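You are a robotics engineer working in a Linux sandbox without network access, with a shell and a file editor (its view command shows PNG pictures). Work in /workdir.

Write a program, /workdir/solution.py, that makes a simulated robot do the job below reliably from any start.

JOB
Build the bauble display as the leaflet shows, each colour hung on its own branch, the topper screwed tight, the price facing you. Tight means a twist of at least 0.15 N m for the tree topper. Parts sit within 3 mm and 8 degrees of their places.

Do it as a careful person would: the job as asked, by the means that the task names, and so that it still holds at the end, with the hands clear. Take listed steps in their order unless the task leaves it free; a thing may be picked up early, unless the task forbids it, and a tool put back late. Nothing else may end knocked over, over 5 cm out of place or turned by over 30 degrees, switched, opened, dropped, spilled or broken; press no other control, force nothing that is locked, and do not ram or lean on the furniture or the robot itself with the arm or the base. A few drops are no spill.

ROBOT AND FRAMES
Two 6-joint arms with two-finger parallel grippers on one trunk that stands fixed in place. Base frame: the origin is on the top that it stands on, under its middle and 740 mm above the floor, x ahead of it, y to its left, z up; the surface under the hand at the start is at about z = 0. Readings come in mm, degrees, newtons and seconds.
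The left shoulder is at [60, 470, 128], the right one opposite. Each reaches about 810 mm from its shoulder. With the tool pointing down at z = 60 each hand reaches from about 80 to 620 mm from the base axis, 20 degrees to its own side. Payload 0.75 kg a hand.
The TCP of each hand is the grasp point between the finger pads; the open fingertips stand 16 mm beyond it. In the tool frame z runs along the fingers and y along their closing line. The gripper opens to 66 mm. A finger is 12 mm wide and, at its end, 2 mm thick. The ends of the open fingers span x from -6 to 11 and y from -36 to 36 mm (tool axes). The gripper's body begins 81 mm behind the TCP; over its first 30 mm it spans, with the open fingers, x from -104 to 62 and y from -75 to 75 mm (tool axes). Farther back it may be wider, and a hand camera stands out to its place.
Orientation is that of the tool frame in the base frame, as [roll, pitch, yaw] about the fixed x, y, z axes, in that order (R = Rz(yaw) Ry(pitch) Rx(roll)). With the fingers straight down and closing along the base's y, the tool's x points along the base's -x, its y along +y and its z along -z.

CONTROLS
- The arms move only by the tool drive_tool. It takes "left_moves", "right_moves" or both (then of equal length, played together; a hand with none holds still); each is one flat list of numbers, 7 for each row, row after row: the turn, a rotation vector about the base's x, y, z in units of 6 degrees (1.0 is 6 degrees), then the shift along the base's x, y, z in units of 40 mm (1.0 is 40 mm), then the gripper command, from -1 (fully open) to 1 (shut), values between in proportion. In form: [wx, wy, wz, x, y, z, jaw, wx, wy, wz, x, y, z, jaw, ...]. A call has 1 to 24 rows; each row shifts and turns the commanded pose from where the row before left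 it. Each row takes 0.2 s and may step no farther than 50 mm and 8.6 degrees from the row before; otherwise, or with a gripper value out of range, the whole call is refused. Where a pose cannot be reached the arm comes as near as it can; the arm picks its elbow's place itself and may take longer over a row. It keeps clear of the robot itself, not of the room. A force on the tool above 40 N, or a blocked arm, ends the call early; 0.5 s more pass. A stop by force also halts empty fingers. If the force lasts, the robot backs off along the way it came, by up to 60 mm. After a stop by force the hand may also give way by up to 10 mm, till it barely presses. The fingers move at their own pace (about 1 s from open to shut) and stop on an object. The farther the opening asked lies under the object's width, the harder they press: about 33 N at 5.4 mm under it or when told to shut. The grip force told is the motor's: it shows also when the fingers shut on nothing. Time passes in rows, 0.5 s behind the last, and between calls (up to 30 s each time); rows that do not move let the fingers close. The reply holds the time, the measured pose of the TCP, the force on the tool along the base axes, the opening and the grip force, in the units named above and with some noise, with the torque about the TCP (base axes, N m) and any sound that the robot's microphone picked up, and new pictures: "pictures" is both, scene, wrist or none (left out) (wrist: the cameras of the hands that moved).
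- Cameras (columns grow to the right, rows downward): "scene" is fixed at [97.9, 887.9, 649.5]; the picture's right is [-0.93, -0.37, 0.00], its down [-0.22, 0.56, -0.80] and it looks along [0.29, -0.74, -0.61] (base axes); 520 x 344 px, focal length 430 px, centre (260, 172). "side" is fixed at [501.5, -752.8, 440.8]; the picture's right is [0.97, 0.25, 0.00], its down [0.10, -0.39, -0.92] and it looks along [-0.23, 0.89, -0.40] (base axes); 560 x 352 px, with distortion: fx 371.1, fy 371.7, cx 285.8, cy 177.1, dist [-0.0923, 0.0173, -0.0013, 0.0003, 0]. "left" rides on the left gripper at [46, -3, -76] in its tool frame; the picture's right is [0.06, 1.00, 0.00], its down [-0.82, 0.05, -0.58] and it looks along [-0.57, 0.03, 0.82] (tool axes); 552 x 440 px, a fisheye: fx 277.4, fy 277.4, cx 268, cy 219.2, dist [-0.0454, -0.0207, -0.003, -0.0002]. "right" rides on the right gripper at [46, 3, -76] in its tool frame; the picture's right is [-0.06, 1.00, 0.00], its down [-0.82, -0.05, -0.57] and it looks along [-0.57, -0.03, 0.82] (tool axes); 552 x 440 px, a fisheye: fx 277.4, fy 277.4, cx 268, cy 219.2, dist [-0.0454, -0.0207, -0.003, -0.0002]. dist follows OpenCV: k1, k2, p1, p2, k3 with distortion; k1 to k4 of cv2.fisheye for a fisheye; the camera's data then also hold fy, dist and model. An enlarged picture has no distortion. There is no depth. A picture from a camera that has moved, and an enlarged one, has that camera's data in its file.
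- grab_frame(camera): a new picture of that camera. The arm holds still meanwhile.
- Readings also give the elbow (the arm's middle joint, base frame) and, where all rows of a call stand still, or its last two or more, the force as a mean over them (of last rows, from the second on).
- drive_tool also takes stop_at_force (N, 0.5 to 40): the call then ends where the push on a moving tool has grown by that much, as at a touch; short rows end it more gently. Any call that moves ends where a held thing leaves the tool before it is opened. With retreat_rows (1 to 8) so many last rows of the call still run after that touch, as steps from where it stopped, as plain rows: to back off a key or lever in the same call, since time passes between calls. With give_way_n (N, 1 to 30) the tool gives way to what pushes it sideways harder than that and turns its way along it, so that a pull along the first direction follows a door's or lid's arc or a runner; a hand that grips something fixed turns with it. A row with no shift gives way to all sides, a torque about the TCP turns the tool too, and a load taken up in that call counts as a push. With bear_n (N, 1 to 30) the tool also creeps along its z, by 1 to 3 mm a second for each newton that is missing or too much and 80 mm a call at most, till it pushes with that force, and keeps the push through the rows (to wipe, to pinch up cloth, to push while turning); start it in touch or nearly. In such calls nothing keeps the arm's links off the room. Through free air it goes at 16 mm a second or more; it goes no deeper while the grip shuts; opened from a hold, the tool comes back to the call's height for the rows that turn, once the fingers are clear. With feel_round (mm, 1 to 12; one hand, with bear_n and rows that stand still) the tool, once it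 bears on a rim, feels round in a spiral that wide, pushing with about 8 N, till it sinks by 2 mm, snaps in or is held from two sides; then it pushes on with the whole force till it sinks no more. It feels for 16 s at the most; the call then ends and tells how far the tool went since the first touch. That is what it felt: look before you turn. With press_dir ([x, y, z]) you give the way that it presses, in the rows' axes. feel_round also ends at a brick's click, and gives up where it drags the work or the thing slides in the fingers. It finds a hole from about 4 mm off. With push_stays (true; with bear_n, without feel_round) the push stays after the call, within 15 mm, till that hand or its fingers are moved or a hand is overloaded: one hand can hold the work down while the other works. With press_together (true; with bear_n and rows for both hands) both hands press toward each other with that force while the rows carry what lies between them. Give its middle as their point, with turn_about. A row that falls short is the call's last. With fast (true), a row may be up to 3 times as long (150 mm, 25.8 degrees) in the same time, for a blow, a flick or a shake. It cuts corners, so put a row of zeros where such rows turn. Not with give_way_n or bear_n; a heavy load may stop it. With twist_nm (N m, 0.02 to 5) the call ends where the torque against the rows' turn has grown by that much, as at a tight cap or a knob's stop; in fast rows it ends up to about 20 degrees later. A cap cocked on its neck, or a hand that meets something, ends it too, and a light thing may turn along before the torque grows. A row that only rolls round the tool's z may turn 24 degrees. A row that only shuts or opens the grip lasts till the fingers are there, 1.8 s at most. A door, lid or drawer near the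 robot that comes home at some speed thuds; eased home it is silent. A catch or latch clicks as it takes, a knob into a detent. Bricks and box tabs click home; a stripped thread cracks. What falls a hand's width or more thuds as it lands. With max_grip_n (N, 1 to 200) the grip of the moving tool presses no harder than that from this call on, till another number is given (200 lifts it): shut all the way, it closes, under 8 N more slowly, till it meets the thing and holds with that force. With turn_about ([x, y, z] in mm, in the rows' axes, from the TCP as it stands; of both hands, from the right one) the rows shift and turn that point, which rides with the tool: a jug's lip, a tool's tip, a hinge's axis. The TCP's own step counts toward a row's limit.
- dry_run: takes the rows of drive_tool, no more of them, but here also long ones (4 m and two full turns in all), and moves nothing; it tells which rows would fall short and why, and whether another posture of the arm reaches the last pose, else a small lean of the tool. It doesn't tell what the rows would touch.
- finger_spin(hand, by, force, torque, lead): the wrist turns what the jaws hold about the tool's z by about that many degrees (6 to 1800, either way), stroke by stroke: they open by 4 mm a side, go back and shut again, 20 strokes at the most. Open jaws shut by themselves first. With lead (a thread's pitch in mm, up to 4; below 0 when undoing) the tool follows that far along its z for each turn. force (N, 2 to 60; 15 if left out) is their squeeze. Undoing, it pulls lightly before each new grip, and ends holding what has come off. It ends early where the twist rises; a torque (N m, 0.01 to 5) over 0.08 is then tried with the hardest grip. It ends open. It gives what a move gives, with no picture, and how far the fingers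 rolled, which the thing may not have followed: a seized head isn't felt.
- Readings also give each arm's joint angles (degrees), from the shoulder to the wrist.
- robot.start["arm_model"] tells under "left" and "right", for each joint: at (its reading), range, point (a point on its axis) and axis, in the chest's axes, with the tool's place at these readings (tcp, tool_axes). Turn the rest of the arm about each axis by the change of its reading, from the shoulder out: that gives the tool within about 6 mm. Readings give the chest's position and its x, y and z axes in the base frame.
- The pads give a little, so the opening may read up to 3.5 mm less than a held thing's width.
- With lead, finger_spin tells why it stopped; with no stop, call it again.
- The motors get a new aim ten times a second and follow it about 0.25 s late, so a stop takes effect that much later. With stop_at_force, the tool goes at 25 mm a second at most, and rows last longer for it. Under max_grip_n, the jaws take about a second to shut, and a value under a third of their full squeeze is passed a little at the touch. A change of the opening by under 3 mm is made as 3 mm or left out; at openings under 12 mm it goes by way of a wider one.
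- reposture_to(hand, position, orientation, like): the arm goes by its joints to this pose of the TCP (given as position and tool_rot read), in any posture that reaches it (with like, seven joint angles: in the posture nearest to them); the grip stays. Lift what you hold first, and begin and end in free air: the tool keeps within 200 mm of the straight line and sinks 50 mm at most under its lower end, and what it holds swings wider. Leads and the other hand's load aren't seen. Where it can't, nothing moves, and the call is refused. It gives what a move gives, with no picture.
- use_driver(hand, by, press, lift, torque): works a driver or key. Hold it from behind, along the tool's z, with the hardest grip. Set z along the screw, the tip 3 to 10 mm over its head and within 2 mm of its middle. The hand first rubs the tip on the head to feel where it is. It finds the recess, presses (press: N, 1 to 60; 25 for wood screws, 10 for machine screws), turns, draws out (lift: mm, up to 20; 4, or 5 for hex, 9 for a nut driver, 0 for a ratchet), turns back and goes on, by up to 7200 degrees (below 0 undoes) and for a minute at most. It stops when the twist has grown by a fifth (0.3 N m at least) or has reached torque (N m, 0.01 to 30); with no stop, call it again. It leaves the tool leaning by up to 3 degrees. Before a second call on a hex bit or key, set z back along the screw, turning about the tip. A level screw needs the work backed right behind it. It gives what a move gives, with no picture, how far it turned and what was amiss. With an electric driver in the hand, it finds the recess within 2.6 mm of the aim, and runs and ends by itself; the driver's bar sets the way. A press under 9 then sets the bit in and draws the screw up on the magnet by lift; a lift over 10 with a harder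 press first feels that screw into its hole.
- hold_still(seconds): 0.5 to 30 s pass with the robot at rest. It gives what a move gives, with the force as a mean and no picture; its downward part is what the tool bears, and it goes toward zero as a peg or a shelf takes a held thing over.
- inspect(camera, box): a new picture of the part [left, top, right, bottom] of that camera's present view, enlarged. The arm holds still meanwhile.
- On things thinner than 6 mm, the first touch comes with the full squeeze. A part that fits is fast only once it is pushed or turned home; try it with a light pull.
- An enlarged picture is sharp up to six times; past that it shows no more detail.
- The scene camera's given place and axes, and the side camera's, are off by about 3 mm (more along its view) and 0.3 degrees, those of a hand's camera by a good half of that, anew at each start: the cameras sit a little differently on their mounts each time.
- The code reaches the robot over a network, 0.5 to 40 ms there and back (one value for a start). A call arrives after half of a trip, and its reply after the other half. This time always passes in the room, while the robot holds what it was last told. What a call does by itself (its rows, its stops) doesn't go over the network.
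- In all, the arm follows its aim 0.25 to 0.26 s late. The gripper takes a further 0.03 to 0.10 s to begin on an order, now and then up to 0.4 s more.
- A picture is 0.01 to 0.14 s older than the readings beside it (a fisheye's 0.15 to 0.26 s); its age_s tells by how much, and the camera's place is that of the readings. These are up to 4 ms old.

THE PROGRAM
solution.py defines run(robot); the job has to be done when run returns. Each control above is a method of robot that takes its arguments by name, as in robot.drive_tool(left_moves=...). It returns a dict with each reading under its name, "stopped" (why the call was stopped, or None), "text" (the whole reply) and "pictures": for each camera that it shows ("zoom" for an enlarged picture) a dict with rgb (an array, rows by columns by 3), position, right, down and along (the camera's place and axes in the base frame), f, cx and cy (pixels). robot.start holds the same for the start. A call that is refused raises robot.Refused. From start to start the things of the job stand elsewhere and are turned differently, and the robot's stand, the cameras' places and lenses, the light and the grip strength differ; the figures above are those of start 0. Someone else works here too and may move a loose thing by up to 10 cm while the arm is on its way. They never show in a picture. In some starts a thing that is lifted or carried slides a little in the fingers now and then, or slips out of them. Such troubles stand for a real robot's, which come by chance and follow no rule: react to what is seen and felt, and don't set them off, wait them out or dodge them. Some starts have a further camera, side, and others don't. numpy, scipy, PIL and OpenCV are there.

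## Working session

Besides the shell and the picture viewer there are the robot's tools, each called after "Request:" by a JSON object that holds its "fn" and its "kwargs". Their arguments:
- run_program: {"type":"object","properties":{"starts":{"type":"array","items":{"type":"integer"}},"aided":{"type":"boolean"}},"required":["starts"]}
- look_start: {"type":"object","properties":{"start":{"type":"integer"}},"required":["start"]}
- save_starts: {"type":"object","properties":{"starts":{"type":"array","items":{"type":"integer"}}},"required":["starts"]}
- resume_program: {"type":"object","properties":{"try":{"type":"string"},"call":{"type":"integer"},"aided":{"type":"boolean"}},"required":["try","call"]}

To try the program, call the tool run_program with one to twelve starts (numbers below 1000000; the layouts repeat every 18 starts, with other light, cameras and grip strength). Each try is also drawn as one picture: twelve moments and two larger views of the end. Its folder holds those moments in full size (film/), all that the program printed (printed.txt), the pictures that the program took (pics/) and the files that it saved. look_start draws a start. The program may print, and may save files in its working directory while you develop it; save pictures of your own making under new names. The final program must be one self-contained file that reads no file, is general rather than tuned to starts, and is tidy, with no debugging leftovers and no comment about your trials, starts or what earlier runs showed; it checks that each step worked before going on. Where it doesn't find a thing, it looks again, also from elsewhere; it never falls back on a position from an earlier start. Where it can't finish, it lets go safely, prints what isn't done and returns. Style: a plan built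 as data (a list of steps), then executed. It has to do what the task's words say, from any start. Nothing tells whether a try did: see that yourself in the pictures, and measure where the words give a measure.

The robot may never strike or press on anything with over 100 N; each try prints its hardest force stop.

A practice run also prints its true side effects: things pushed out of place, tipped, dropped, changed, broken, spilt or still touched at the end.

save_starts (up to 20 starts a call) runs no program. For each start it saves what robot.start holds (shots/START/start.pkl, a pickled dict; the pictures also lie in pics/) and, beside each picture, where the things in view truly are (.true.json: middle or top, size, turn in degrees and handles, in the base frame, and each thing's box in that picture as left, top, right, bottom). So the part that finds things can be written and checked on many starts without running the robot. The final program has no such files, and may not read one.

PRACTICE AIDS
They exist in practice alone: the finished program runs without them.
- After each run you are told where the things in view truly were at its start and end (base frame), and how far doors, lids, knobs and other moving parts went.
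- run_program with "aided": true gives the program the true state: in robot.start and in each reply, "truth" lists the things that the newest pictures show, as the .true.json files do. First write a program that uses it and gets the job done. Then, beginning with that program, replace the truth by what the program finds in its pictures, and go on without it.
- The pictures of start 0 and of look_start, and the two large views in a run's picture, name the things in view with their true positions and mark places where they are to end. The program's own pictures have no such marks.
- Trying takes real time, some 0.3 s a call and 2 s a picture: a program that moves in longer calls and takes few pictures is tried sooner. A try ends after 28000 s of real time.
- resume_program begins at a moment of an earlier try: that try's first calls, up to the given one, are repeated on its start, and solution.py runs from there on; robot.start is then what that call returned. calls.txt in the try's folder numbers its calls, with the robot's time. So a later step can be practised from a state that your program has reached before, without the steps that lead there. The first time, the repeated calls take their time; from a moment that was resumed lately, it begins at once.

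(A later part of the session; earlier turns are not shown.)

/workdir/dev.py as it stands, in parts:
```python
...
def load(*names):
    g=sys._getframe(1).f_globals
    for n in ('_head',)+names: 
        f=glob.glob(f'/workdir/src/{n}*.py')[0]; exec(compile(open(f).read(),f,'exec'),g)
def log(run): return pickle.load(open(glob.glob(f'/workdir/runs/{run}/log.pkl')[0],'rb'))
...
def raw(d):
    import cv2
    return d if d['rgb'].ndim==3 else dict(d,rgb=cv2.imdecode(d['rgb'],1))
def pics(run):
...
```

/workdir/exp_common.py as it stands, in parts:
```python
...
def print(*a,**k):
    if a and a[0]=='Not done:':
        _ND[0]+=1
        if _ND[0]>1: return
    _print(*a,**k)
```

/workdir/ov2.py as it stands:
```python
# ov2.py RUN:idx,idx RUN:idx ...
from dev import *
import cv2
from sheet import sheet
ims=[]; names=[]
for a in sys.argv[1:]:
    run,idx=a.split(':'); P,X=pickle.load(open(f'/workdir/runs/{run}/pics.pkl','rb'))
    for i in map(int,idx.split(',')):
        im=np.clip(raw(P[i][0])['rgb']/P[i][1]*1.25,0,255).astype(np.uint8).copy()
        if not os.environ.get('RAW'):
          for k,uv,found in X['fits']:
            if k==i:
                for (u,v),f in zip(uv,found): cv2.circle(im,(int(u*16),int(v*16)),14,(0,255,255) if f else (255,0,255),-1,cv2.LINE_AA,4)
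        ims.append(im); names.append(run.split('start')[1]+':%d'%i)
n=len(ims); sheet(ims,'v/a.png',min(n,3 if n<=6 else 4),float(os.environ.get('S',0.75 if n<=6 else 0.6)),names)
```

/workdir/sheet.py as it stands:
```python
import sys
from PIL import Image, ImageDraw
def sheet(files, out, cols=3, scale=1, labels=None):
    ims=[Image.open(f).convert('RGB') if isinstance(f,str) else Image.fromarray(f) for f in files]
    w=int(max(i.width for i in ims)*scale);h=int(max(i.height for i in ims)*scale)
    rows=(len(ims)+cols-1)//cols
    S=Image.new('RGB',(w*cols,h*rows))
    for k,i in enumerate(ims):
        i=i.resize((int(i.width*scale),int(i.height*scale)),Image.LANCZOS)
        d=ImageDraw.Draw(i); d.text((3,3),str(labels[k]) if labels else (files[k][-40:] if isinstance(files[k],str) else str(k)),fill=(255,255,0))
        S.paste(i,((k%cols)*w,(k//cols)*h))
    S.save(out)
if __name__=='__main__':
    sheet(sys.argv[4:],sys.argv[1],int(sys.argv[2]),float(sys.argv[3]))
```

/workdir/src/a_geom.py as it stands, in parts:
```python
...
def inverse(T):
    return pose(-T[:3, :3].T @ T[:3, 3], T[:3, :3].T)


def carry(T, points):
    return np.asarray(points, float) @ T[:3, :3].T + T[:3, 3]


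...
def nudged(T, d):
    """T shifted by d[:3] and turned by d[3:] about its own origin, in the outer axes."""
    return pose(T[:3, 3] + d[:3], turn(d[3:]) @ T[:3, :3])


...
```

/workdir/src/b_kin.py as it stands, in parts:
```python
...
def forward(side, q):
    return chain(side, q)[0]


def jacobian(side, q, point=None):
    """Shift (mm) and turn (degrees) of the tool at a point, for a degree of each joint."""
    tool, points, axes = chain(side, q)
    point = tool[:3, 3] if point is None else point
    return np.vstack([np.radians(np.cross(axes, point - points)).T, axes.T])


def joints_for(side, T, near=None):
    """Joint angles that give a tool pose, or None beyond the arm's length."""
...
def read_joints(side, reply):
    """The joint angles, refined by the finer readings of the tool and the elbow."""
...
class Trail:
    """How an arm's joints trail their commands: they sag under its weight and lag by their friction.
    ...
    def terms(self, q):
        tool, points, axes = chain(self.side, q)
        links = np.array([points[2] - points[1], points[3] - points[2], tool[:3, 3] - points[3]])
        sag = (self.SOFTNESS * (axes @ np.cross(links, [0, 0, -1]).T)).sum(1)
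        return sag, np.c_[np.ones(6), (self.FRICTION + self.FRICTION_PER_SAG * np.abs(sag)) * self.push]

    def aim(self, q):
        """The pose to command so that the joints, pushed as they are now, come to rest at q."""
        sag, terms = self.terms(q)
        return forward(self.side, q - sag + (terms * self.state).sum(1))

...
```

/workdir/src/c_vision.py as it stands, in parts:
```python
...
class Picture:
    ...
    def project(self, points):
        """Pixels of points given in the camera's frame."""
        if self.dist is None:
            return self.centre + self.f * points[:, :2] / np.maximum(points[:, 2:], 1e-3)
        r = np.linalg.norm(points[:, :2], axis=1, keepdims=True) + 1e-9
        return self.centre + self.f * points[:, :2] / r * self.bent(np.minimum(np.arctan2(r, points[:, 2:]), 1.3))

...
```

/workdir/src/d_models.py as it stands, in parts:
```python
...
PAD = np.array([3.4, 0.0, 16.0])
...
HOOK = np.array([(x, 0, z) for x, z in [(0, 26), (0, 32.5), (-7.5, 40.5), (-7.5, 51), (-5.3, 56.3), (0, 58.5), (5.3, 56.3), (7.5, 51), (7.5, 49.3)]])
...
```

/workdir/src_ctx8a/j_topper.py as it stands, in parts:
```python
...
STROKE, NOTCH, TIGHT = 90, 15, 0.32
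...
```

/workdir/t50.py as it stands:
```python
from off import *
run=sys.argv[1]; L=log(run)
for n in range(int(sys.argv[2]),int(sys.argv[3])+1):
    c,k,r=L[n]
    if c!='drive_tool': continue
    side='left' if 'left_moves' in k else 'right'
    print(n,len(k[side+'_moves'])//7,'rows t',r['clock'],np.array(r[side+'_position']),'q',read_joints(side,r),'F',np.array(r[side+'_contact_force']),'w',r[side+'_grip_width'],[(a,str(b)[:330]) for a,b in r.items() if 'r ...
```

View /workdir/v/a.png

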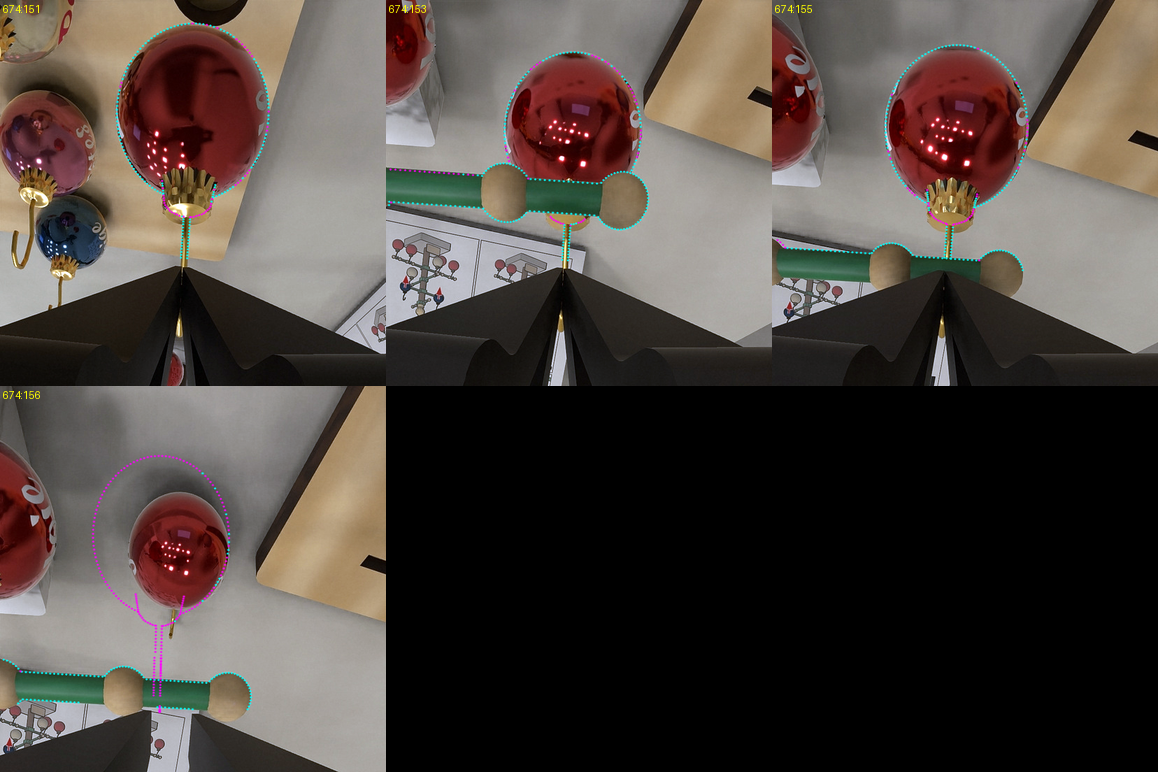

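```bash
cd /workdir && cat > t51.py <<'EOF'
# crops round the fingertips: t51.py RUN:idx,...
from off import *
from sheet import sheet
ims=[];names=[]
for a in sys.argv[1:]:
    run,idx=a.split(':'); P,X=pics(run); S=pickle.load(open(f'runs/{run}/states.pkl','rb'))[0]; S=list(S.values())[-1]['arms']['left']
    for i in map(int,idx.split(',')):
        p=P[i]; c=p.project(carry(inverse(S['mount']),[PAD+[0,0,5]]))[0]; h=int(p.f*float(os.environ.get('H',16))/100)
        im=np.clip((raw(P.raw[i][0])['rgb']/255.)**0.6*255,0,255).astype(np.uint8); k=190/h
        im=cv2.warpAffine(im,np.array([[k,0,190-k*c[0]],[0,k,190-k*c[1]]]),(380,380),flags=cv2.INTER_CUBIC)
        for m in X['matches']:
            if m[0]==i and 'bauble' in m[1]:
                for u,v in (p.project(carry(inverse(p.camera)@m[2],HOOK+[0,3,0]))-c)*k+190: cv2.circle(im,(int(u),int(v)),2,(0,255,255),-1)
        ims.append(im); names.append(run.split('start')[1]+':%d'%i)
sheet(ims,'v/a.png',min(len(ims),4 if len(ims)>6 or len(ims)==4 else 3),float(os.environ.get('S',0.8)),names)
EOF
grep -B3 " hung " runs/036_start674/notes.txt | grep -E "rod|red bauble" | cut -c1-70; python - <<'EOF'
from dev import *
L=log('036_start674'); print([(n,[(k,v) for k,v in L[n][2].items() if 'sound' in k or 'heard' in k]) for n in range(947,954)])
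EOF
python t51.py 036_start674:155,154,147,139
```

```text
804 rod -0.6 [-1.4 49.4]
808 match red bauble pic128 sup 0.83/218 [1.5 0.9 -0.1 0.4 -1.6 -0.5]
845 rod -0.1 [-0.3 46.9]
849 match red bauble pic135 sup 0.80/215 [0.2 0.1 0.1 -0.4 -0.1 0.1]
889 rod 0.9 [-0.8 50.5]
893 match red bauble pic144 sup 0.91/215 [0.1 -1.7 0.6 -0.2 0.5 -0.3]
[(947, []), (948, []), (949, []), (950, []), (951, []), (952, []), (953, [])]
```

View /workdir/v/a.png

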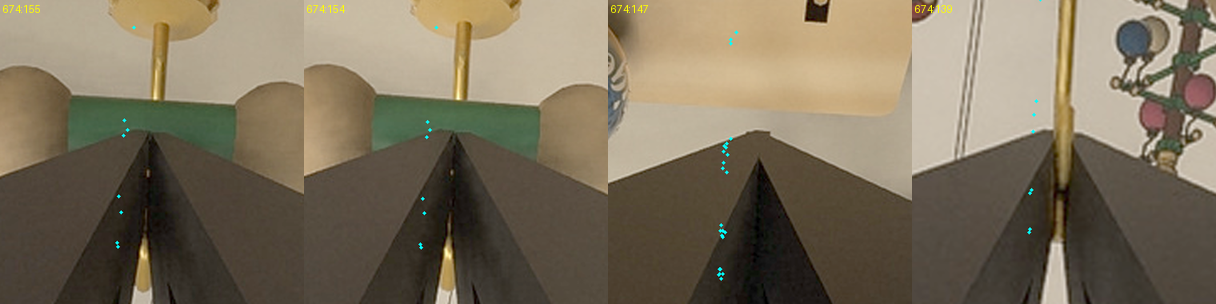

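```bash
cd /workdir && sed -n '/mark s15/,/dry re/p' runs/036_start674/notes.txt | cut -c1-110; echo; sed -n '/mark s19/,$p' runs/036_start1238/notes.txt | grep -v "match short branch" | cut -c1-100 | head -36; S=0.55 python ov2.py 036_start674:145,146,147,149,150,151
```

```text
894 == mark s15
901 match red bauble pic145 sup 0.81/256 [-0.1 0.1 0.8 0.6 -0.0 -1.1]
904 match red bauble pic146 sup 0.86/255 [0.0 -0.1 -0.3 0.2 0.0 0.1]
909 take red bauble [2.4 3.8 -4.7] 0.0
912 match red bauble pic147 sup 0.07/190 [-0.2 0.3 0.0 0.4 0.2 -0.0]
912 match red bauble pic147 sup 0.10/189 [-0.2 0.5 0.7 0.5 0.1 -0.0]
912 match red bauble pic147 sup 0.08/186 [1.2 6.3 2.2 4.2 -0.8 -0.0]
912 match red bauble pic147 sup 0.10/189 [-0.2 0.5 0.7 0.5 0.1 -0.0]
918 match red bauble pic148 sup 0.43/277 [1.7 3.0 -0.3 0.1 1.5 5.3]
921 match red bauble pic149 sup 0.65/263 [-1.5 -3.9 -0.8 -0.1 1.9 2.2]
924 match red bauble pic150 sup 0.74/285 [0.1 0.9 1.2 0.3 0.5 -4.3]
928 take red bauble [1.6 0.4 3.1] 0.3
931 match red bauble pic151 sup 0.74/196 [0.7 -0.5 0.1 -0.6 -0.8 0.0]
931 dry re 9 -90

1246 == mark s19
1249 TROUBLE there is no room to take the blue bauble
1252 base in sup 0.41/78 [353.4 123.7] -93.4
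1256 view base pic224 sup 0.92/92 [-0.1 -0.2 0.4 0.0 -0.0 -0.1]
1257 TROUBLE there is no room to take the blue bauble
1260 base in sup 0.06/82 [277.2 210.8] -85.1
1261 base in sup 0.53/64 [360.6 119.2] -93.0
1264 view base pic227 sup 0.92/92 [0.0 0.3 0.4 -0.0 -0.0 0.0]
1265 TROUBLE there is no room to take the blue bauble
1268 base in sup 0.46/78 [353.4 125.0] -93.3
1271 view base pic229 sup 0.91/93 [0.2 -0.1 0.4 0.0 -0.0 -0.0]
1272 TROUBLE there is no room to take the blue bauble
1275 base in sup 0.09/76 [301.8 98.2] -55.3
1276 base in sup 0.55/64 [360.4 119.1] -92.3
1279 view base pic232 sup 0.92/93 [-0.1 0.2 0.4 0.0 -0.0 -0.0]
1280 TROUBLE there is no room to take the blue bauble
1283 base in sup 0.07/82 [280.1 226.4] -119.9
1284 base in sup 0.55/64 [360.4 119.0] -92.5
1287 view base pic235 sup 0.90/93 [-0.2 -0.2 0.4 0.0 -0.0 0.0]
1288 TROUBLE there is no room to take the blue bauble
```

View /workdir/v/a.png

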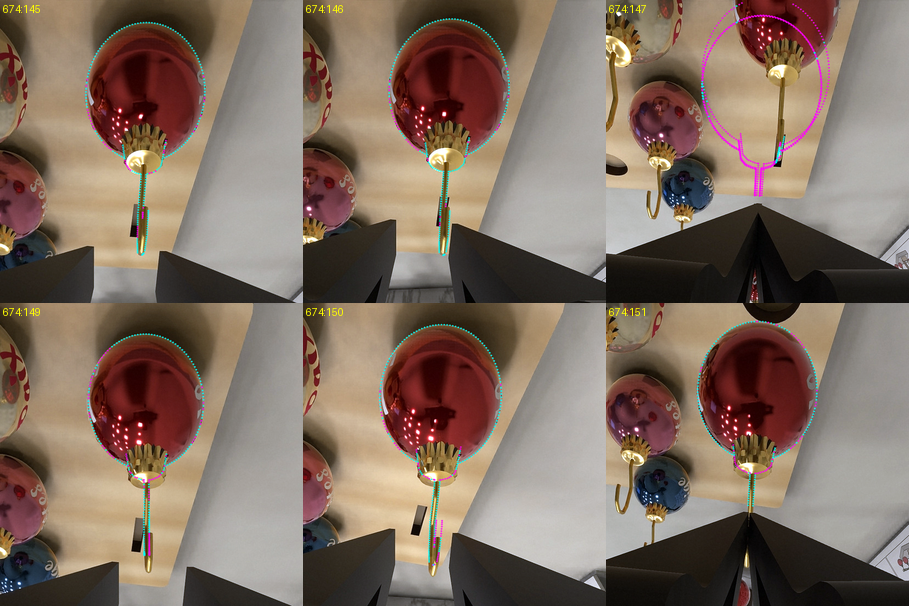

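```bash
cd /workdir && sed -n '/mark s18/,/mark s19/p' runs/036_start1238/notes.txt | grep -v "match short branch\|base" | cut -c1-90 | awk 'NR<=22 || /TROUBLE|take|dry|STOP|TIGHT/' ; grep -E "hung" runs/036_start1238/notes.txt | tr '\n' ';'
```

```text
1047 == mark s18
1050 match blue bauble pic181 sup 0.66/229 [0.1 -1.5 -2.3 0.1 0.0 -0.7]
1053 match blue bauble pic182 sup 0.75/249 [-0.1 0.3 0.9 0.1 0.0 -0.1]
1057 take blue bauble [2.0 2.6 1.8] 1.0
1060 match blue bauble pic183 sup 0.78/199 [1.3 -0.4 1.0 -0.4 -0.8 0.1]
1060 dry bl 7 -90
1067 match blue bauble pic184 sup 0.67/119 [-0.5 0.2 0.0 0.1 0.6 0.0]
1067 rod 35.7 [17.7 30.4]
1071 match blue bauble pic185 sup 0.76/140 [0.2 0.2 0.0 0.2 -0.3 -0.0]
1071 rod -0.9 [15.9 34.4]
1076 hook [1.3 -1.1 -5.3]
1078 match blue bauble pic186 sup 0.75/183 [-0.5 0.0 0.0 -0.0 0.6 -0.0]
1078 rod -1.9 [1.0 43.0]
1079 hook [1.7 0.2 -3.9]
1081 match blue bauble pic187 sup 0.79/187 [-0.0 0.0 -0.0 -0.1 0.1 -0.0]
1081 rod -2.1 [-0.3 43.8]
1082 hook [0.0 -0.2 -3.6]
1084 match blue bauble pic188 sup 0.80/188 [-0.0 0.0 -0.0 -0.0 0.1 0.0]
1084 rod -0.0 [-1.1 44.5]
1085 hook [-0.2 -0.3 -3.5]
1087 match blue bauble pic189 sup 0.77/183 [0.0 0.0 -0.0 -0.1 0.1 -0.0]
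1087 rod 0.5 [0.2 45.3]
1093 TROUBLE the blue bauble's hook does not get over the rod
1113 dry bl 9 -90
1145 TROUBLE the blue bauble's hook does not get over the rod
1164 dry l blue bauble [321.0 474.0] 92
1214 take blue bauble [0.4 0.9 -0.2] 1.0
1217 dry bl 8 -90
829 hung -0.2 [-0.2 0.2 3.4] -90;874 hung -0.9 [0.3 0.8 -0.2] -90;912 hung -0.5 [0.0 0.9 0.0] -90;956 hung 0.3 [0.1 0.2 0.1] -90;999 hung -0.7 [-0.1 0.6 0.3] -90;1046 hung -2.0 [-0.5 -0.0 -0.3] -90;1245 hung 0.4 [0.3 -0.2 -0.1] -90;
```

```bash
cd /workdir && python t50.py 036_start1238 1058 1093 | cut -c1-150; cat > t52.py <<'EOF'
from dev import *
L=log(sys.argv[1])
for n in range(int(sys.argv[2]),int(sys.argv[3])+1):
    c,k,r=L[n]
    if 'left_moves' in k: d=np.reshape(k['left_moves'],(-1,7)).sum(0); print(n,(d[3:6]*40).round(1),(d[:3]*6).round(1),end=' | ')
EOF
python t52.py 036_start1238 1072 1093; echo; grep -h "take .*bauble\| hook " runs/036*/notes.txt | python -c "
import sys,re,numpy as np
for key in ('take','hook'):
    pass
L=sys.stdin.readlines()
for key in ('take','hook'):
    d=np.array([re.search(r'\[(.*?)\]',l)[1].split() for l in L if key in l],float); n=np.linalg.norm(d,axis=1); print(key,len(n),np.percentile(n,[50,75,90,97,100]).round(1))"
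```

```text
1058 6 rows t 1514.3 [323.2 478.4 136.4] q [ 29.9  -5.6 125.7 -38.7  83.3 127.8] F [-1.  -0.5 -9.3] w 1.0 []
1061 24 rows t 1522.8 [418.4 261.3 340.1] q [-48.2   1.4  76.5  39.9  89.4 -26.5] F [-8.  10.6 -9.8] w 1.0 []
1062 4 rows t 1524.2 [402.7 223.7 381.4] q [-56.2   2.   71.6  47.6  90.1 -41.8] F [ -6.9  12.2 -11.9] w 1.0 []
1063 9 rows t 1526.5 [236.8 183.8 279.9] q [-77.2 -21.  110.5  35.5  69.8 -74.9] F [  3.2 -10.9   5.9] w 1.0 []
1064 9 rows t 1528.8 [314.5 -19.8 244.6] q [-70.4  31.6  44.8  22.3  88.9 -68.1] F [-10.1  23.7 -11.8] w 1.0 []
1065 4 rows t 1530.1 [362.7  13.6 242. ] q [-68.2  25.1  60.4  34.8  77.4 -70.9] F [  8.1 -22.9   6.1] w 1.0 []
1068 2 rows t 1532.6 [362.1  22.8 240.5] q [-68.1  22.5  65.2  36.1  74.9 -71.2] F [  7.4 -21.5   7.2] w 1.0 []
1069 4 rows t 1533.9 [362.3  49.5 238.2] q [-66.9  17.   74.1  36.5  71.4 -72. ] F [  6.  -16.8   3.8] w 1.0 []
1072 2 rows t 1536.3 [354.6  49.6 236. ] q [-67.7  16.5  75.2  36.7  71.6 -72.8] F [  9.4 -17.3   4.3] w 1.0 []
1073 2 rows t 1537.2 [350.3  50.3 232.3] q [-68.2  16.3  76.1  36.8  71.7 -73.6] F [  7.7 -15.2   2.7] w 1.0 []
1074 1 rows t 1538.0 [348.4  49.9 230.6] q [-68.4  16.4  76.3  36.8  71.8 -73.7] F [ 2.3 -2.4  4.9] w 1.0 []
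1075 1 rows t 1538.7 [348.3  49.9 229.4] q [-68.4  16.4  76.4  36.8  71.7 -73.9] F [ 0.3 -0.9  7.3] w 1.0 []
1076 2 rows t 1539.6 [347.6  51.4 228.9] q [-68.5  15.8  77.6  37.3  70.8 -74.5] F [  6.3 -17.    7.7] w 1.0 []
1079 2 rows t 1542.0 [346.4  51.6 227.2] q [-68.9  15.9  77.9  38.1  71.1 -75.2] F [-0.2 -2.7 10.5] w 1.0 []
1082 2 rows t 1544.3 [347.   49.4 226.5] q [-69.   16.3  77.5  38.2  71.1 -75.2] F [-5.5 17.1 -1.4] w 1.0 []
1085 1 rows t 1546.5 [348.5  49.5 226.3] q [-68.8  16.5  77.2  38.1  71.1 -75.3] F [-8.7 16.2 -0.2] w 1.0 []
1088 1 rows t 1548.5 [349.9  49.4 226.4] q [-68.6  16.8  76.7  37.8  71.5 -75.6] F [-5.6  9.4  1.5] w 1.0 []
1091 1 rows t 1550.6 [350.5  49.2 226.1] q [-68.5  17.   76.3  37.6  71.7 -75.9] F [-9.5 16.3 -1. ] w 1.0 []
1072 [-11.    0.3  -4.1] [ 0.4  0.3 -0.1] | 1073 [-3.3  0.  -3. ] [0.2 0.2 0. ] | 1074 [ -1.9  -4.3 -20.6] [1.9 1.3 0. ] | 1075 [ 0.3 -1.  -1.8] [-0.2 -0.6 -0.3] | 1076 [-2.4  4.2 14.6] [-1.9 -0.7  0.1] | 1079 [  1.1  -2.4 -19.8] [2.8 0.3 0.3] | 1082 [ 1.  -7.   5.4] [-1.1 -0.2 -0.7] | 1085 [ 4.3  2.3 -1.3] [-0.4  0.1  1.2] | 1088 [ 1.   1.8 -0.9] [0.2 0.4 1. ] | 1091 [ 1.   0.1 -0.7] [-0.   0.2  0.5] | Traceback (most recent call last):
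  File "<string>", line 7, in <module>
    d=np.array([re.search(r'\[(.*?)\]',l)[1].split() for l in L if key in l],float); n=np.linalg.norm(d,axis=1); print(key,len(n),np.percentile(n,[50,75,90,97,100]).round(1))
                ~~~~~~~~~~~~~~~~~~~~~~~~~^^^
TypeError: 'NoneType' object is not subscriptable
```

```bash
cd /workdir && cat > t53.py <<'EOF'
from off import *
def series(run):
    L=log(run); tr=Trail('left'); q=read_joints('left',L[0][2]); aim=tr.aim(q); out=[]
    for n,(c,k,r) in enumerate(L):
        if 'left_moves' not in k: continue
        if r['stopped'] or any('reach' in a for a in r): break
        rows=np.reshape(k['left_moves'],(-1,7))
        for d in rows: aim=nudged(aim,np.r_[d[3:6]*40,d[:3]*6])
        q1=read_joints('left',r); cq=joints_for('left',aim,q1)
        if cq is None: break
        tr.push=np.ones(6); sag,terms=tr.terms(q1)
        out.append((n,q1,q1-q,cq-q1+sag,terms[:,1],np.abs(rows[:,:6]).sum()>0,sag)); q=q1
    return out
if __name__=='__main__':
    D={os.path.basename(d):series(os.path.basename(d)) for d in sorted(glob.glob('runs/036*'))}
    pickle.dump(D,open('trail036.pkl','wb')); np.set_printoptions(precision=2)
    print({k[9:]:len(v) for k,v in D.items()})
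    for r,a,b in (('036_start1238',1064,1092),('036_start674',898,908)):
      for s in D[r]:
        if a<=s[0]<=b: print(s[0],'d',s[2],'e',s[3],'f',s[4][1:3])
EOF
python t53.py
```

```text
{'1018': 736, '103': 904, '1128': 37, '1238': 768, '1347': 548, '218': 767, '327': 761, '551': 734, '674': 616, '720': 757, '833': 747, '906': 604}
1064 d [  6.77  52.57 -65.74 -13.24  19.04   6.82] e [ 0.14 -1.54  4.23 -0.08 -2.1  -0.88] f [1.24 0.61]
1065 d [  2.24  -6.47  15.6   12.57 -11.45  -2.76] e [ 0.1  -3.3   4.15  0.72 -1.93 -0.96] f [1.21 0.61]
1068 d [ 0.06 -2.6   4.87  1.26 -2.49 -0.3 ] e [ 0.09 -3.13  3.6   0.64 -1.4  -0.71] f [1.19 0.61]
1069 d [ 1.26 -5.47  8.84  0.42 -3.53 -0.86] e [ 0.15 -2.55  2.64  0.43 -0.81 -0.5 ] f [1.15 0.61]
1072 d [-0.88 -0.51  1.1   0.2   0.23 -0.79] e [-0.25 -2.75  3.15  0.49 -0.66 -0.98] f [1.14 0.61]
1073 d [-0.46 -0.21  0.91  0.09  0.06 -0.79] e [-0.17 -2.65  2.86  0.44 -0.68 -0.71] f [1.14 0.61]
1074 d [-0.22  0.05  0.19 -0.02  0.08 -0.13] e [-0.22 -0.66  3.05  0.02 -0.73 -0.9 ] f [1.14 0.61]
1075 d [-0.02  0.04  0.16  0.04 -0.08 -0.17] e [-0.34 -0.78  3.6   0.63 -1.54 -1.27] f [1.14 0.61]
1076 d [-0.09 -0.63  1.21  0.49 -0.85 -0.61] e [-0.33 -2.32  3.08  0.26 -1.04 -1.2 ] f [1.13 0.61]
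1079 d [-0.38  0.15  0.28  0.77  0.27 -0.74] e [-0.23 -0.11  2.94  0.27 -0.74 -0.82] f [1.13 0.61]
1082 d [-0.06  0.42 -0.43  0.12 -0.02  0.04] e [-0.21 -0.1   1.86 -0.16 -1.15 -0.36] f [1.14 0.61]
1085 d [ 0.2   0.17 -0.25 -0.11  0.05 -0.09] e [ 0.16 -0.06  2.01 -0.08 -1.16 -1.09] f [1.14 0.61]
1088 d [ 0.21  0.31 -0.6  -0.31  0.38 -0.33] e [ 0.12 -0.07  2.18  0.04 -0.7  -1.18] f [1.14 0.61]
1091 d [ 0.09  0.22 -0.34 -0.19  0.22 -0.28] e [ 0.16 -0.    2.16  0.08 -0.63 -1.05] f [1.14 0.61]
898 d [ 16.89   4.24   1.43 -18.91  -2.11  57.78] e [ 1.2   1.85 -0.69 -0.54  0.79  1.21] f [0.89 0.61]
899 d [35.26 16.82 -3.16 -6.69 19.81 53.32] e [ 0.31  2.26 -2.5   0.19  1.    0.06] f [0.95 0.58]
902 d [-3.23  1.33  1.93  0.22 -3.12  0.1 ] e [ 0.    2.26 -1.58  0.31  0.7  -0.3 ] f [0.95 0.57]
905 d [-0.18  0.12  1.18 -1.34 -0.79  0.56] e [-0.3   2.26 -0.96  1.11  0.17 -0.43] f [0.95 0.57]
906 d [-0.69 -0.17 -0.08 -0.1  -0.64 -0.25] e [-0.33  2.74 -1.82  1.57  0.2  -0.57] f [0.95 0.57]
907 d [-0.68 -0.08 -0.09 -0.16 -0.37 -0.15] e [-0.16  3.29 -1.74  1.63  0.13 -0.65] f [0.95 0.57]
908 d [-0.19  1.27  0.03  1.11 -0.61 -0.18] e [ 0.02  2.03 -1.78  0.52  0.74 -0.47] f [0.96 0.57]
```

```bash
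cd /workdir && cat > t54.py <<'EOF'
from off import *
np.set_printoptions(precision=2)
D=pickle.load(open('trail036.pkl','rb'))
def rows(S,cart=True):
    A=[];b=[];J_=[];N=[];SM=[]
    for n,q,d,e,f,mv,sag in S:
        if not mv: continue
        Ji=np.linalg.inv(jacobian('left',q)); R=forward('left',q)[:3,:3]
        if abs(q[4])<15 or q[2]<30 or np.abs(d).max()>8: continue
        for j in range(6):
            if abs(d[j])>0.2:
                a=np.zeros(24); 
                if cart: a[:6]=np.r_[Ji[j,:3],Ji[j,3:]@R]
                a[6+j]=f[j]*np.sign(d[j]); a[12+j]=sag[j]; a[18+j]=not cart; A.append(a); b.append(e[j]); J_.append(j); N.append(n)
    return map(np.array,(A,b,J_,N))
def fit(A,b):
    w=np.ones(len(b))
    for _ in range(8):
        x=np.linalg.solve((A.T*w)@A+1e-3*np.eye(A.shape[1]),(A.T*w)@b); r=b-A@x; w=1/(1+(r/0.4)**2)
    return x,r
for run,S in D.items():
    if len(S)<100: continue
    A,b,J,N=rows(S,False); x0,r0=fit(A,b)
    A,b,J,N=rows(S); x,r=fit(A,b); mad=lambda r:np.array([1.48*np.median(np.abs(r[J==j])) for j in range(6)])
    h=N<np.median(N)
    print(run[9:],mad(r0),mad(r),'cart',x[:6].round(1),'f',x[6:12].round(1),'sag',x[13:15],'\n      halves',fit(A[h][:,:12],b[h])[0][:3].round(1),fit(A[~h][:,:12],b[~h])[0][:3].round(1))
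EOF
python t54.py
```

```text
1018 [0.22 0.31 0.34 0.27 0.41 0.4 ] [0.19 0.26 0.34 0.22 0.4  0.36] cart [-1.4 -2.   0.1  0.1  0.   0. ] f [1.6 0.9 0.7 1.  1.  0.9] sag [-0.09  0.06] 
      halves [-1.3 -1.   2.4] [-1.3 -2.6 -1.1]
103 [0.38 0.35 0.47 0.39 0.56 0.41] [0.34 0.43 0.46 0.24 0.37 0.35] cart [-1.   3.   3.3  0.2 -0.3  0.1] f [0.7 1.1 0.8 1.  0.7 1. ] sag [ 0.07 -0.17] 
      halves [-0.7  1.5  1.8] [-0.3  4.9  5.1]
1238 [0.31 0.49 0.73 0.45 0.66 0.66] [0.33 0.63 0.81 0.3  0.47 0.6 ] cart [-2.2  2.1  0.9  0.3 -0.2  0. ] f [0.7 1.1 0.8 0.9 0.3 1.2] sag [ 0.12 -1.46] 
      halves [-0.4  0.4  2. ] [-2.8  5.9  0. ]
1347 [0.36 0.24 0.45 0.37 0.46 0.42] [0.28 0.18 0.33 0.28 0.32 0.3 ] cart [-0.1  2.4  2.8  0.2 -0.   0.1] f [0.5 1.  0.9 0.8 0.9 1.1] sag [ 0.19 -0.97] 
      halves [0.4 1.3 3. ] [1.1 2.6 3.9]
218 [0.3  0.35 0.69 0.28 0.31 0.5 ] [0.32 0.35 0.7  0.27 0.31 0.43] cart [-2.5 -1.5  0.5  0.2 -0.   0.1] f [1.1 1.1 1.1 1.  0.6 1.2] sag [-0.1  -0.09] 
      halves [-0.6 -1.3  1.8] [-4.1  0.3 -0.6]
327 [0.27 0.31 0.52 0.37 0.5  0.5 ] [0.21 0.26 0.4  0.25 0.27 0.4 ] cart [ 1.9  3.   2.6  0.1 -0.1 -0. ] f [0.9 1.1 0.9 0.9 1.  0.9] sag [ 0.13 -0.58] 
      halves [1.7 1.5 0.9] [3.  3.9 4. ]
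551 [0.37 0.32 0.4  0.33 0.29 0.66] [0.31 0.32 0.43 0.29 0.3  0.68] cart [-0.3 -2.8  2.   0.2 -0.1 -0.1] f [1.5 1.  0.7 1.1 1.1 1.2] sag [-0.26  0.91] 
      halves [-0.8  0.2  1.6] [-1.2 -4.   2.7]
674 [0.38 0.32 0.56 0.37 0.61 0.39] [0.4  0.23 0.28 0.21 0.27 0.38] cart [ 1.2  2.9  0.8  0.2  0.  -0.2] f [-0.1  1.   0.8  0.7  0.7  0.5] sag [ 0.01 -0.19] 
      halves [-0.3  1.5  1.7] [4.6 4.8 0.4]
720 [0.14 0.19 0.26 0.26 0.29 0.28] [0.15 0.15 0.25 0.25 0.29 0.28] cart [-1.6 -0.4  1.9  0.1 -0.   0.3] f [1.2 1.  0.9 0.8 1.  0.9] sag [-0.1   0.13] 
      halves [-1.3  0.3  3.1] [-2.3 -0.6  0.7]
833 [0.38 0.35 0.63 0.34 0.55 0.43] [0.3  0.25 0.5  0.23 0.38 0.36] cart [-0.   3.4  4.8  0.1 -0.1 -0.1] f [0.8 1.  0.9 0.7 0.8 0.8] sag [ 0.22 -1.01] 
      halves [-0.9  1.5  2.8] [2.  3.7 6.3]
906 [0.33 0.25 0.43 0.36 0.42 0.43] [0.31 0.29 0.42 0.31 0.39 0.38] cart [-2.8 -1.2  0.3  0.2 -0.2  0.2] f [2.7 0.9 0.5 1.  0.9 0.9] sag [-0.16  0.72] 
      halves [-1.6  0.4  1.7] [-5.2 -2.  -1.3]
```

```bash
cd /workdir && sed -n 1074,1075p runs/036_start1238/calls.txt | cut -c1-250; cat > t55.py <<'EOF'
from off import *
np.set_printoptions(precision=2)
D=pickle.load(open('trail036.pkl','rb')); out=[]
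for run,S in D.items():
    if len(S)<100: continue
    L=log(run)
    for a,b in zip(S,S[1:]):
        if not (a[5] and b[5]) or np.abs(b[2]).max()>4 or np.abs(a[2]).max()>6: continue
        rows=np.reshape(L[b[0]][1]['left_moves'],(-1,7)); prow=np.reshape(L[a[0]][1]['left_moves'],(-1,7))
        if np.abs(rows[-1,:6]).sum()==0 or np.abs(prow[-1,:6]).sum()==0: continue
        if not (L[b[0]][2]['left_grip_width']>8 and L[b[0]][2]['left_grip_force']<5 or L[b[0]][2]['left_grip_width']<1.5): continue
        dc=b[2]+b[3]-a[3]
        for j in range(6):
            if abs(a[2][j])>0.3 and dc[j]*a[2][j]>0: out.append((j,abs(dc[j]),b[2][j]*np.sign(dc[j]),np.linalg.norm(rows[-1,3:6])*40,np.linalg.norm(rows[-1,:3])*6,len(rows),np.linalg.norm(prow[-1,3:6])*40))
O=np.array(out); pickle.dump(O,open('/tmp/O.pkl','wb'))
im=np.full((400,1200,3),255,np.uint8)
for k,js in enumerate(([0],[1,2],[3,4,5])):
    cv2.line(im,(400*k,390),(400*k+380,10),(0,0,0))
    for o in O[np.isin(O[:,0],js)&(O[:,1]<1.9)]: cv2.circle(im,(int(400*k+o[1]*200),int(390-o[2]*200)),1,(0,0,255) if o[3]<2 else (0,160,0) if o[3]<3.5 else (255,0,0),-1)
cv2.imwrite('v/a.png',im)
EOF
python t55.py
```

```text
1074 1538.0 s drive_tool
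1075 1538.7 s drive_tool
```

View /workdir/v/a.png

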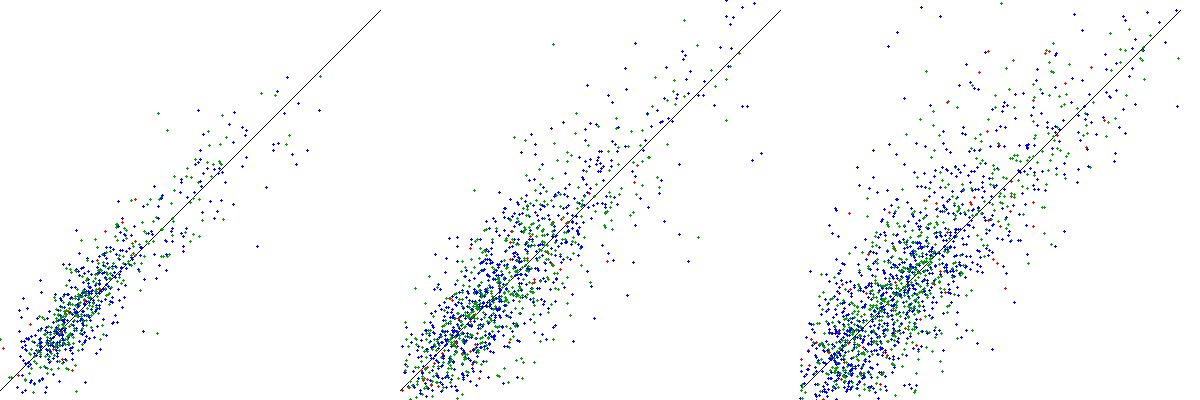

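```bash
cd /workdir && cat > t56.py <<'EOF'
from off import *
np.set_printoptions(precision=2)
D=pickle.load(open('trail036.pkl','rb')); DATA=[]
for run,S in D.items():
    if len(S)<100: continue
    L=log(run); T=[]
    for n,q,d,e,f,mv,sag in S:
        r=L[n][2]; free=(r['left_grip_force']<5 or r['left_grip_width']<1.5 or np.abs(d).max()>12) and mv
        J=jacobian('left',q,carry(forward('left',q),PAD)); Ji=np.linalg.pinv(jacobian('left',q)); R=forward('left',q)[:3,:3]
        T.append((free,q,d,e,f,J,np.c_[Ji[:,:3],Ji[:,3:]@R],sag))
    DATA.append(T)
def old(R=0.03,qo=4e-4,q0=4e-4,qf=2.5e-5,adapt=0):
    E=[]
    for T in DATA:
        x=np.tile([0.,1.],(6,1)); P=np.tile(np.diag([.09,.09]),(6,1,1))
        for free,q,d,e,f,J,C,sag in T:
            m=np.abs(d).max(); P=P+np.diag([q0+qo*m,qf*m])
            if not free: continue
            H=np.c_[np.ones(6),f*np.sign(d)]; mv=np.abs(d)>.12; r=(e-(H*x).sum(1))*mv
            if m<6 and mv.sum()>3: E.append(J[:3]@r)
            for j in np.flatnonzero(mv):
                P[j,0,0]+=adapt*max(0,min(r[j]**2,1)-2*(H[j]@P[j]@H[j]+R))
                s=P[j]@H[j]; g=s/(H[j]@s+R); x[j]+=g*np.clip(r[j],-1,1); P[j]-=np.outer(g,s)
    n=np.linalg.norm(E,axis=1); return np.percentile(n,[50,75,90,97])
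def new(rj=0.08,rp=0.3,rr=0.2,wp=0.2,wr=0.02,qo=1e-4,qf=2.5e-5):
    E=[]
    for T in DATA:
        x=np.r_[np.zeros(6),np.ones(6),np.zeros(6)]; P=np.diag([.04]*6+[.09]*6+[4]*3+[.04]*3)
        for free,q,d,e,f,J,C,sag in T:
            m=np.abs(d).max(); P=P+np.diag([qo*m]*6+[qf*m]*6+[wp**2]*3+[wr**2]*3)
            if not free: continue
            H=np.c_[np.eye(6),np.diag(f*np.sign(d)),C]; mv=np.abs(d)>.12; r=(e-H@x)*mv
            if m<6 and mv.sum()>3: E.append(J[:3]@r)
            if not mv.any(): continue
            H=H[mv]; S=H@P@H.T+rj**2*np.eye(mv.sum())+(C[mv]*([rp**2]*3+[rr**2]*3))@C[mv].T
            z=r[mv]@np.linalg.solve(S,r[mv])/mv.sum(); S=S*max(1,np.sqrt(z/3))
            K=P@H.T@np.linalg.inv(S); x=x+K@r[mv]; P=P-K@H@P; P=(P+P.T)/2
    n=np.linalg.norm(E,axis=1); return np.percentile(n,[50,75,90,97])
if __name__=='__main__':
    print('old',old()); print('q0',old(q0=4e-3),old(q0=1e-2),old(qo=2e-3),old(adapt=.5),old(qo=2e-3,adapt=.5))
    print('new',new())
    for k,vs in dict(rj=(.04,.15),rp=(.1,.6),rr=(.1,.4),wp=(.1,.4),wr=(.005,.06),qo=(2e-5,5e-4),qf=(5e-6,2e-4)).items(): print(k,*[new(**{k:v}) for v in vs])
EOF
OMP_NUM_THREADS=1 python t56.py
```

```text
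old [1.37 2.03 2.83 4.24]
q0 [1.32 1.97 2.81 4.1 ] [1.29 1.94 2.77 4.07] [1.25 1.81 2.62 3.78] [1.29 1.92 2.76 4.04] [1.23 1.84 2.66 3.93]
new [1.06 1.55 2.21 2.99]
rj [1.08 1.56 2.22 3.17] [1.06 1.55 2.21 3.04]
rp [1.07 1.56 2.23 3.07] [1.05 1.55 2.18 3.04]
rr [1.06 1.53 2.21 3.03] [1.06 1.56 2.19 3.05]
wp [1.07 1.56 2.2  3.1 ] [1.07 1.56 2.2  3.01]
wr [1.06 1.55 2.21 3.  ] [1.07 1.54 2.2  3.05]
qo [1.05 1.55 2.19 3.06] [1.08 1.57 2.24 3.14]
qf [1.04 1.55 2.18 2.98] [1.07 1.61 2.25 3.31]
```

```bash
cd /workdir && for r in 103 218 327 551 720 833 1018; do echo "$r hung: $(sed -n '1,/mark s22/p' runs/036_start$r/notes.txt | grep ' hung ' | awk '{printf "%s ",$3}') | review: $(grep REVIEW runs/036_start$r/notes.txt | awk '{printf "%s/%s ",$6,$7}')"; done; grep -c "TIGHT\|CENTRE" runs/036*/notes.txt | tr '\n' ' '; for r in runs/036*; do grep stroke $r/notes.txt | tail -1 | cut -c1-50; done; sed -n '/mark ready/,/mark s1$/p' runs/036_start103/notes.txt | grep -v "match\|base" | cut -c1-100 | head -40
```

```text
103 hung: -0.3 0.4 -0.5 0.6 -0.5 -0.0 1.3 0.5 -1.0 -1.4  | review: -0.3/-0.2 1.1/-2.2 -0.7/-0.3 0.8/0.9 -0.7/-0.8 -0.0/-0.2 1.2/-1.1 0.4/0.0 -1.1/-0.9 -1.4/1.7 
218 hung: 0.7 0.6 0.2 0.3 0.1 0.3 -0.2 0.1 -0.3 -0.5  | review: 0.4/-1.9 0.9/2.6 0.1/0.2 0.6/-0.5 0.5/-0.0 0.2/-0.9 -0.2/-0.5 -0.1/-0.3 -0.1/0.1 -0.3/0.1 
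327 hung: -0.2 0.1 -0.1 -0.8 -0.2 0.8 -0.2 0.6 0.1 -0.2  | review: -0.5/-0.1 0.4/-0.5 -0.3/0.1 -0.7/-0.4 -0.4/-0.8 -0.3/-0.2 -0.4/0.7 0.7/-0.6 -0.2/-0.5 -0.5/-0.7 
551 hung: -0.4 -0.9 -0.3 -1.4 0.8 0.0 0.5 0.5 -0.7 0.2  | review: -0.3/0.4 -0.5/1.6 -0.6/0.6 -1.3/-0.6 0.1/-2.5 -0.7/-0.3 0.5/-0.7 0.5/0.6 -1.1/-0.1 -0.0/0.0 
720 hung: -0.5 -0.5 -0.7 -0.1 0.4 0.5 -0.3 0.6 -0.3 0.4  | review: 0.3/-0.1 0.4/-1.0 0.1/-0.3 0.7/-0.1 0.4/-0.3 0.7/-1.3 -0.2/-0.9 0.7/-0.3 -0.1/0.3 0.5/-0.6 
833 hung: -0.9 -0.9 0.0 0.7 0.4 0.2 -0.2 0.4 0.2 0.2  | review: -1.2/-0.2 -0.8/0.3 -0.1/-0.6 0.6/-0.1 0.4/0.5 0.4/-0.0 -0.1/0.0 0.3/-0.5 -0.0/-0.7 0.1/-0.5 
1018 hung: -0.9 -0.3 0.7 0.4 0.6 0.4 0.3 -0.2 0.1 -0.2  | review: -0.7/-0.4 0.1/0.2 0.7/-0.6 0.5/0.6 0.4/-0.5 0.5/-0.7 0.4/0.5 -0.2/0.4 0.1/-0.2 -0.1/0.0 
runs/036_start1018/notes.txt:0 runs/036_start103/notes.txt:0 runs/036_start1128/notes.txt:0 runs/036_start1238/notes.txt:0 runs/036_start1347/notes.txt:1 runs/036_start218/notes.txt:1 runs/036_start327/notes.txt:0 runs/036_start551/notes.txt:1 runs/036_start674/notes.txt:0 runs/036_start720/notes.txt:0 runs/036_start833/notes.txt:0 runs/036_start906/notes.txt:0 700 stroke [2.4 4.0] [0.3 0.5 1.1 -0.8 -0.3 1.1] 3
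937 stroke [2.4 5.1] [-0.6 0.8 0.6 -0.8 -0.6 0.7] 
781 stroke [0.9 2.6 4.3] [-1.5 -0.4 0.4 -1.1 -0.4 
779 stroke [1.3 3.7] [0.4 0.9 0.1 -0.7 -0.6 1.2] 3
838 stroke [1.5 2.6 4.3] [-3.3 -3.1 -1.0 -1.5 0.5 
790 stroke [1.8 3.8] [-2.5 -0.9 4.3 -1.6 -0.8 0.4]
729 stroke [-0.6 0.1 0.5 0.6 2.3 3.8] [1.0 1.1 0.6
751 stroke [1.6 3.0 5.0] [-0.3 0.5 0.4 -0.9 -0.8 1
725 stroke [2.7 4.8] [0.4 0.6 -0.2 -0.9 0.1 1.7] 3
766 stroke [1.3 2.2 3.8] [2.1 1.7 -0.0 -0.4 -0.4 1
778 stroke [2.7 4.0] [0.1 0.5 -1.3 -0.2 0.2 0.6] 3
66 == mark ready
78 take price tag [-1.1 -1.0 -3.2] 2.8
81 TROUBLE a place is out of the left hand's reach
87 TROUBLE a place is out of the left hand's reach
92 dry l price tag [490.0 358.0] -95
111 FOUND price tag [502.4 356.8 4.7] 0.0
122 take price tag [0.9 0.9 -0.0] 3.0
137 post pic39,40 sup 0.98/128,0.98/188 [-0.5 0.1 0.2 -0.1 0.0 -0.0]
141   tab [4.0 1.2 -2.5 7.0 7.0] [4.1 2.2 1.0] [7.3 7.1 0.8]
142   tab [4.0 -2.5 -0.5 7.0 7.0] [3.9 -1.0 0.9] [7.1 6.8 0.8]
143   tab [4.0 -1.0 -3.1 7.0 3.0] [4.8 -0.2 -1.4] [3.1 7.1 0.3]
144   tab [-2.5 -0.2 -1.9 7.0 1.0] [0.3 -0.2 -0.1] [1.0 7.4 0.2]
145   tab [-0.7 -0.2 -3.6 6.0 0.0] [0.3 -0.2 -0.7] [0.1 6.2 0.3]
146   tab [-0.2 -0.2 -4.2 2.0 0.0] [0.3 -0.3 -0.6] [-0.0 2.1 0.1]
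147   tab [0.3 -0.3 -4.6 0.0 0.0] [0.9 -0.2 -0.0] [-0.0 -0.1 -0.1]
154 post pic41,42 sup 0.58/122,0.98/187 [-0.5 0.1 0.1 -0.1 0.0 -0.0]
159   tab [4.0 2.5 -2.5 7.0 7.0] [3.0 2.8 0.9] [7.1 6.9 0.3]
160   tab [4.0 -2.5 -0.6 7.0 7.0] [2.6 -0.5 -0.3] [7.4 6.6 0.4]
161   tab [4.0 -0.5 -4.3 7.0 3.0] [1.7 -1.5 1.0] [3.2 6.7 0.1]
162   tab [-2.5 -1.5 0.5 7.0 1.0] [-4.0 -1.7 1.9] [1.1 7.1 0.1]
163   tab [-5.0 -1.7 -1.6 6.0 0.0] [-5.8 -2.1 1.1] [0.1 6.0 0.0]
164   tab [-6.3 -2.1 -2.4 2.0 0.0] [-7.2 -1.4 1.1] [0.2 1.8 0.2]
165   tab [-7.2 -1.4 -2.9 0.0 0.0] [-8.3 -0.4 1.3] [-0.0 -0.2 0.0]
172 post pic43,44 sup 0.56/128,0.97/188 [-0.6 -0.1 0.5 -0.1 0.0 -0.1]
176   tab [6.0 0.0 -2.5 7.0 7.0] [5.1 0.3 -1.6] [7.1 6.9 0.6]
177   tab [6.0 -2.5 -3.1 7.0 7.0] [5.9 -0.1 -1.0] [7.3 6.6 0.7]
178   tab [6.0 -0.1 -5.0 7.0 3.0] [5.7 0.0 -1.3] [3.4 6.7 0.1]
179   tab [-2.5 0.0 -1.8 7.0 1.0] [0.7 0.0 -0.3] [0.9 7.7 0.2]
180   tab [-0.3 0.0 -3.8 6.0 0.0] [0.5 -0.0 -0.5] [-0.2 6.5 -0.1]
181   tab [0.0 -0.0 -4.0 2.0 0.0] [1.1 0.6 -1.1] [-0.0 2.1 0.1]
182   tab [1.1 0.6 -5.1 0.0 0.0] [1.0 0.6 -4.7] [-0.2 0.1 0.0]
183 TROUBLE the price tag does not go into its slot
203 dry l price tag [490.0 358.0] -95
224 take price tag [-0.3 0.2 -0.1] 2.8
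227 TROUBLE a place is out of the left hand's reach
233 dry l price tag [490.0 358.0] -95
254 take price tag [-0.9 0.5 -1.0] 2.8
266 post pic58,59 sup 0.95/123,0.97/189 [-0.7 1.5 0.2 -0.0 0.0 -0.0]
271   tab [4.0 1.2 -2.5 7.0 7.0] [4.8 0.9 -0.4] [7.1 -7.1 -0.3]
272   tab [4.0 -2.5 -1.9 7.0 7.0] [3.8 -0.9 0.3] [7.5 -7.4 -0.6]
```

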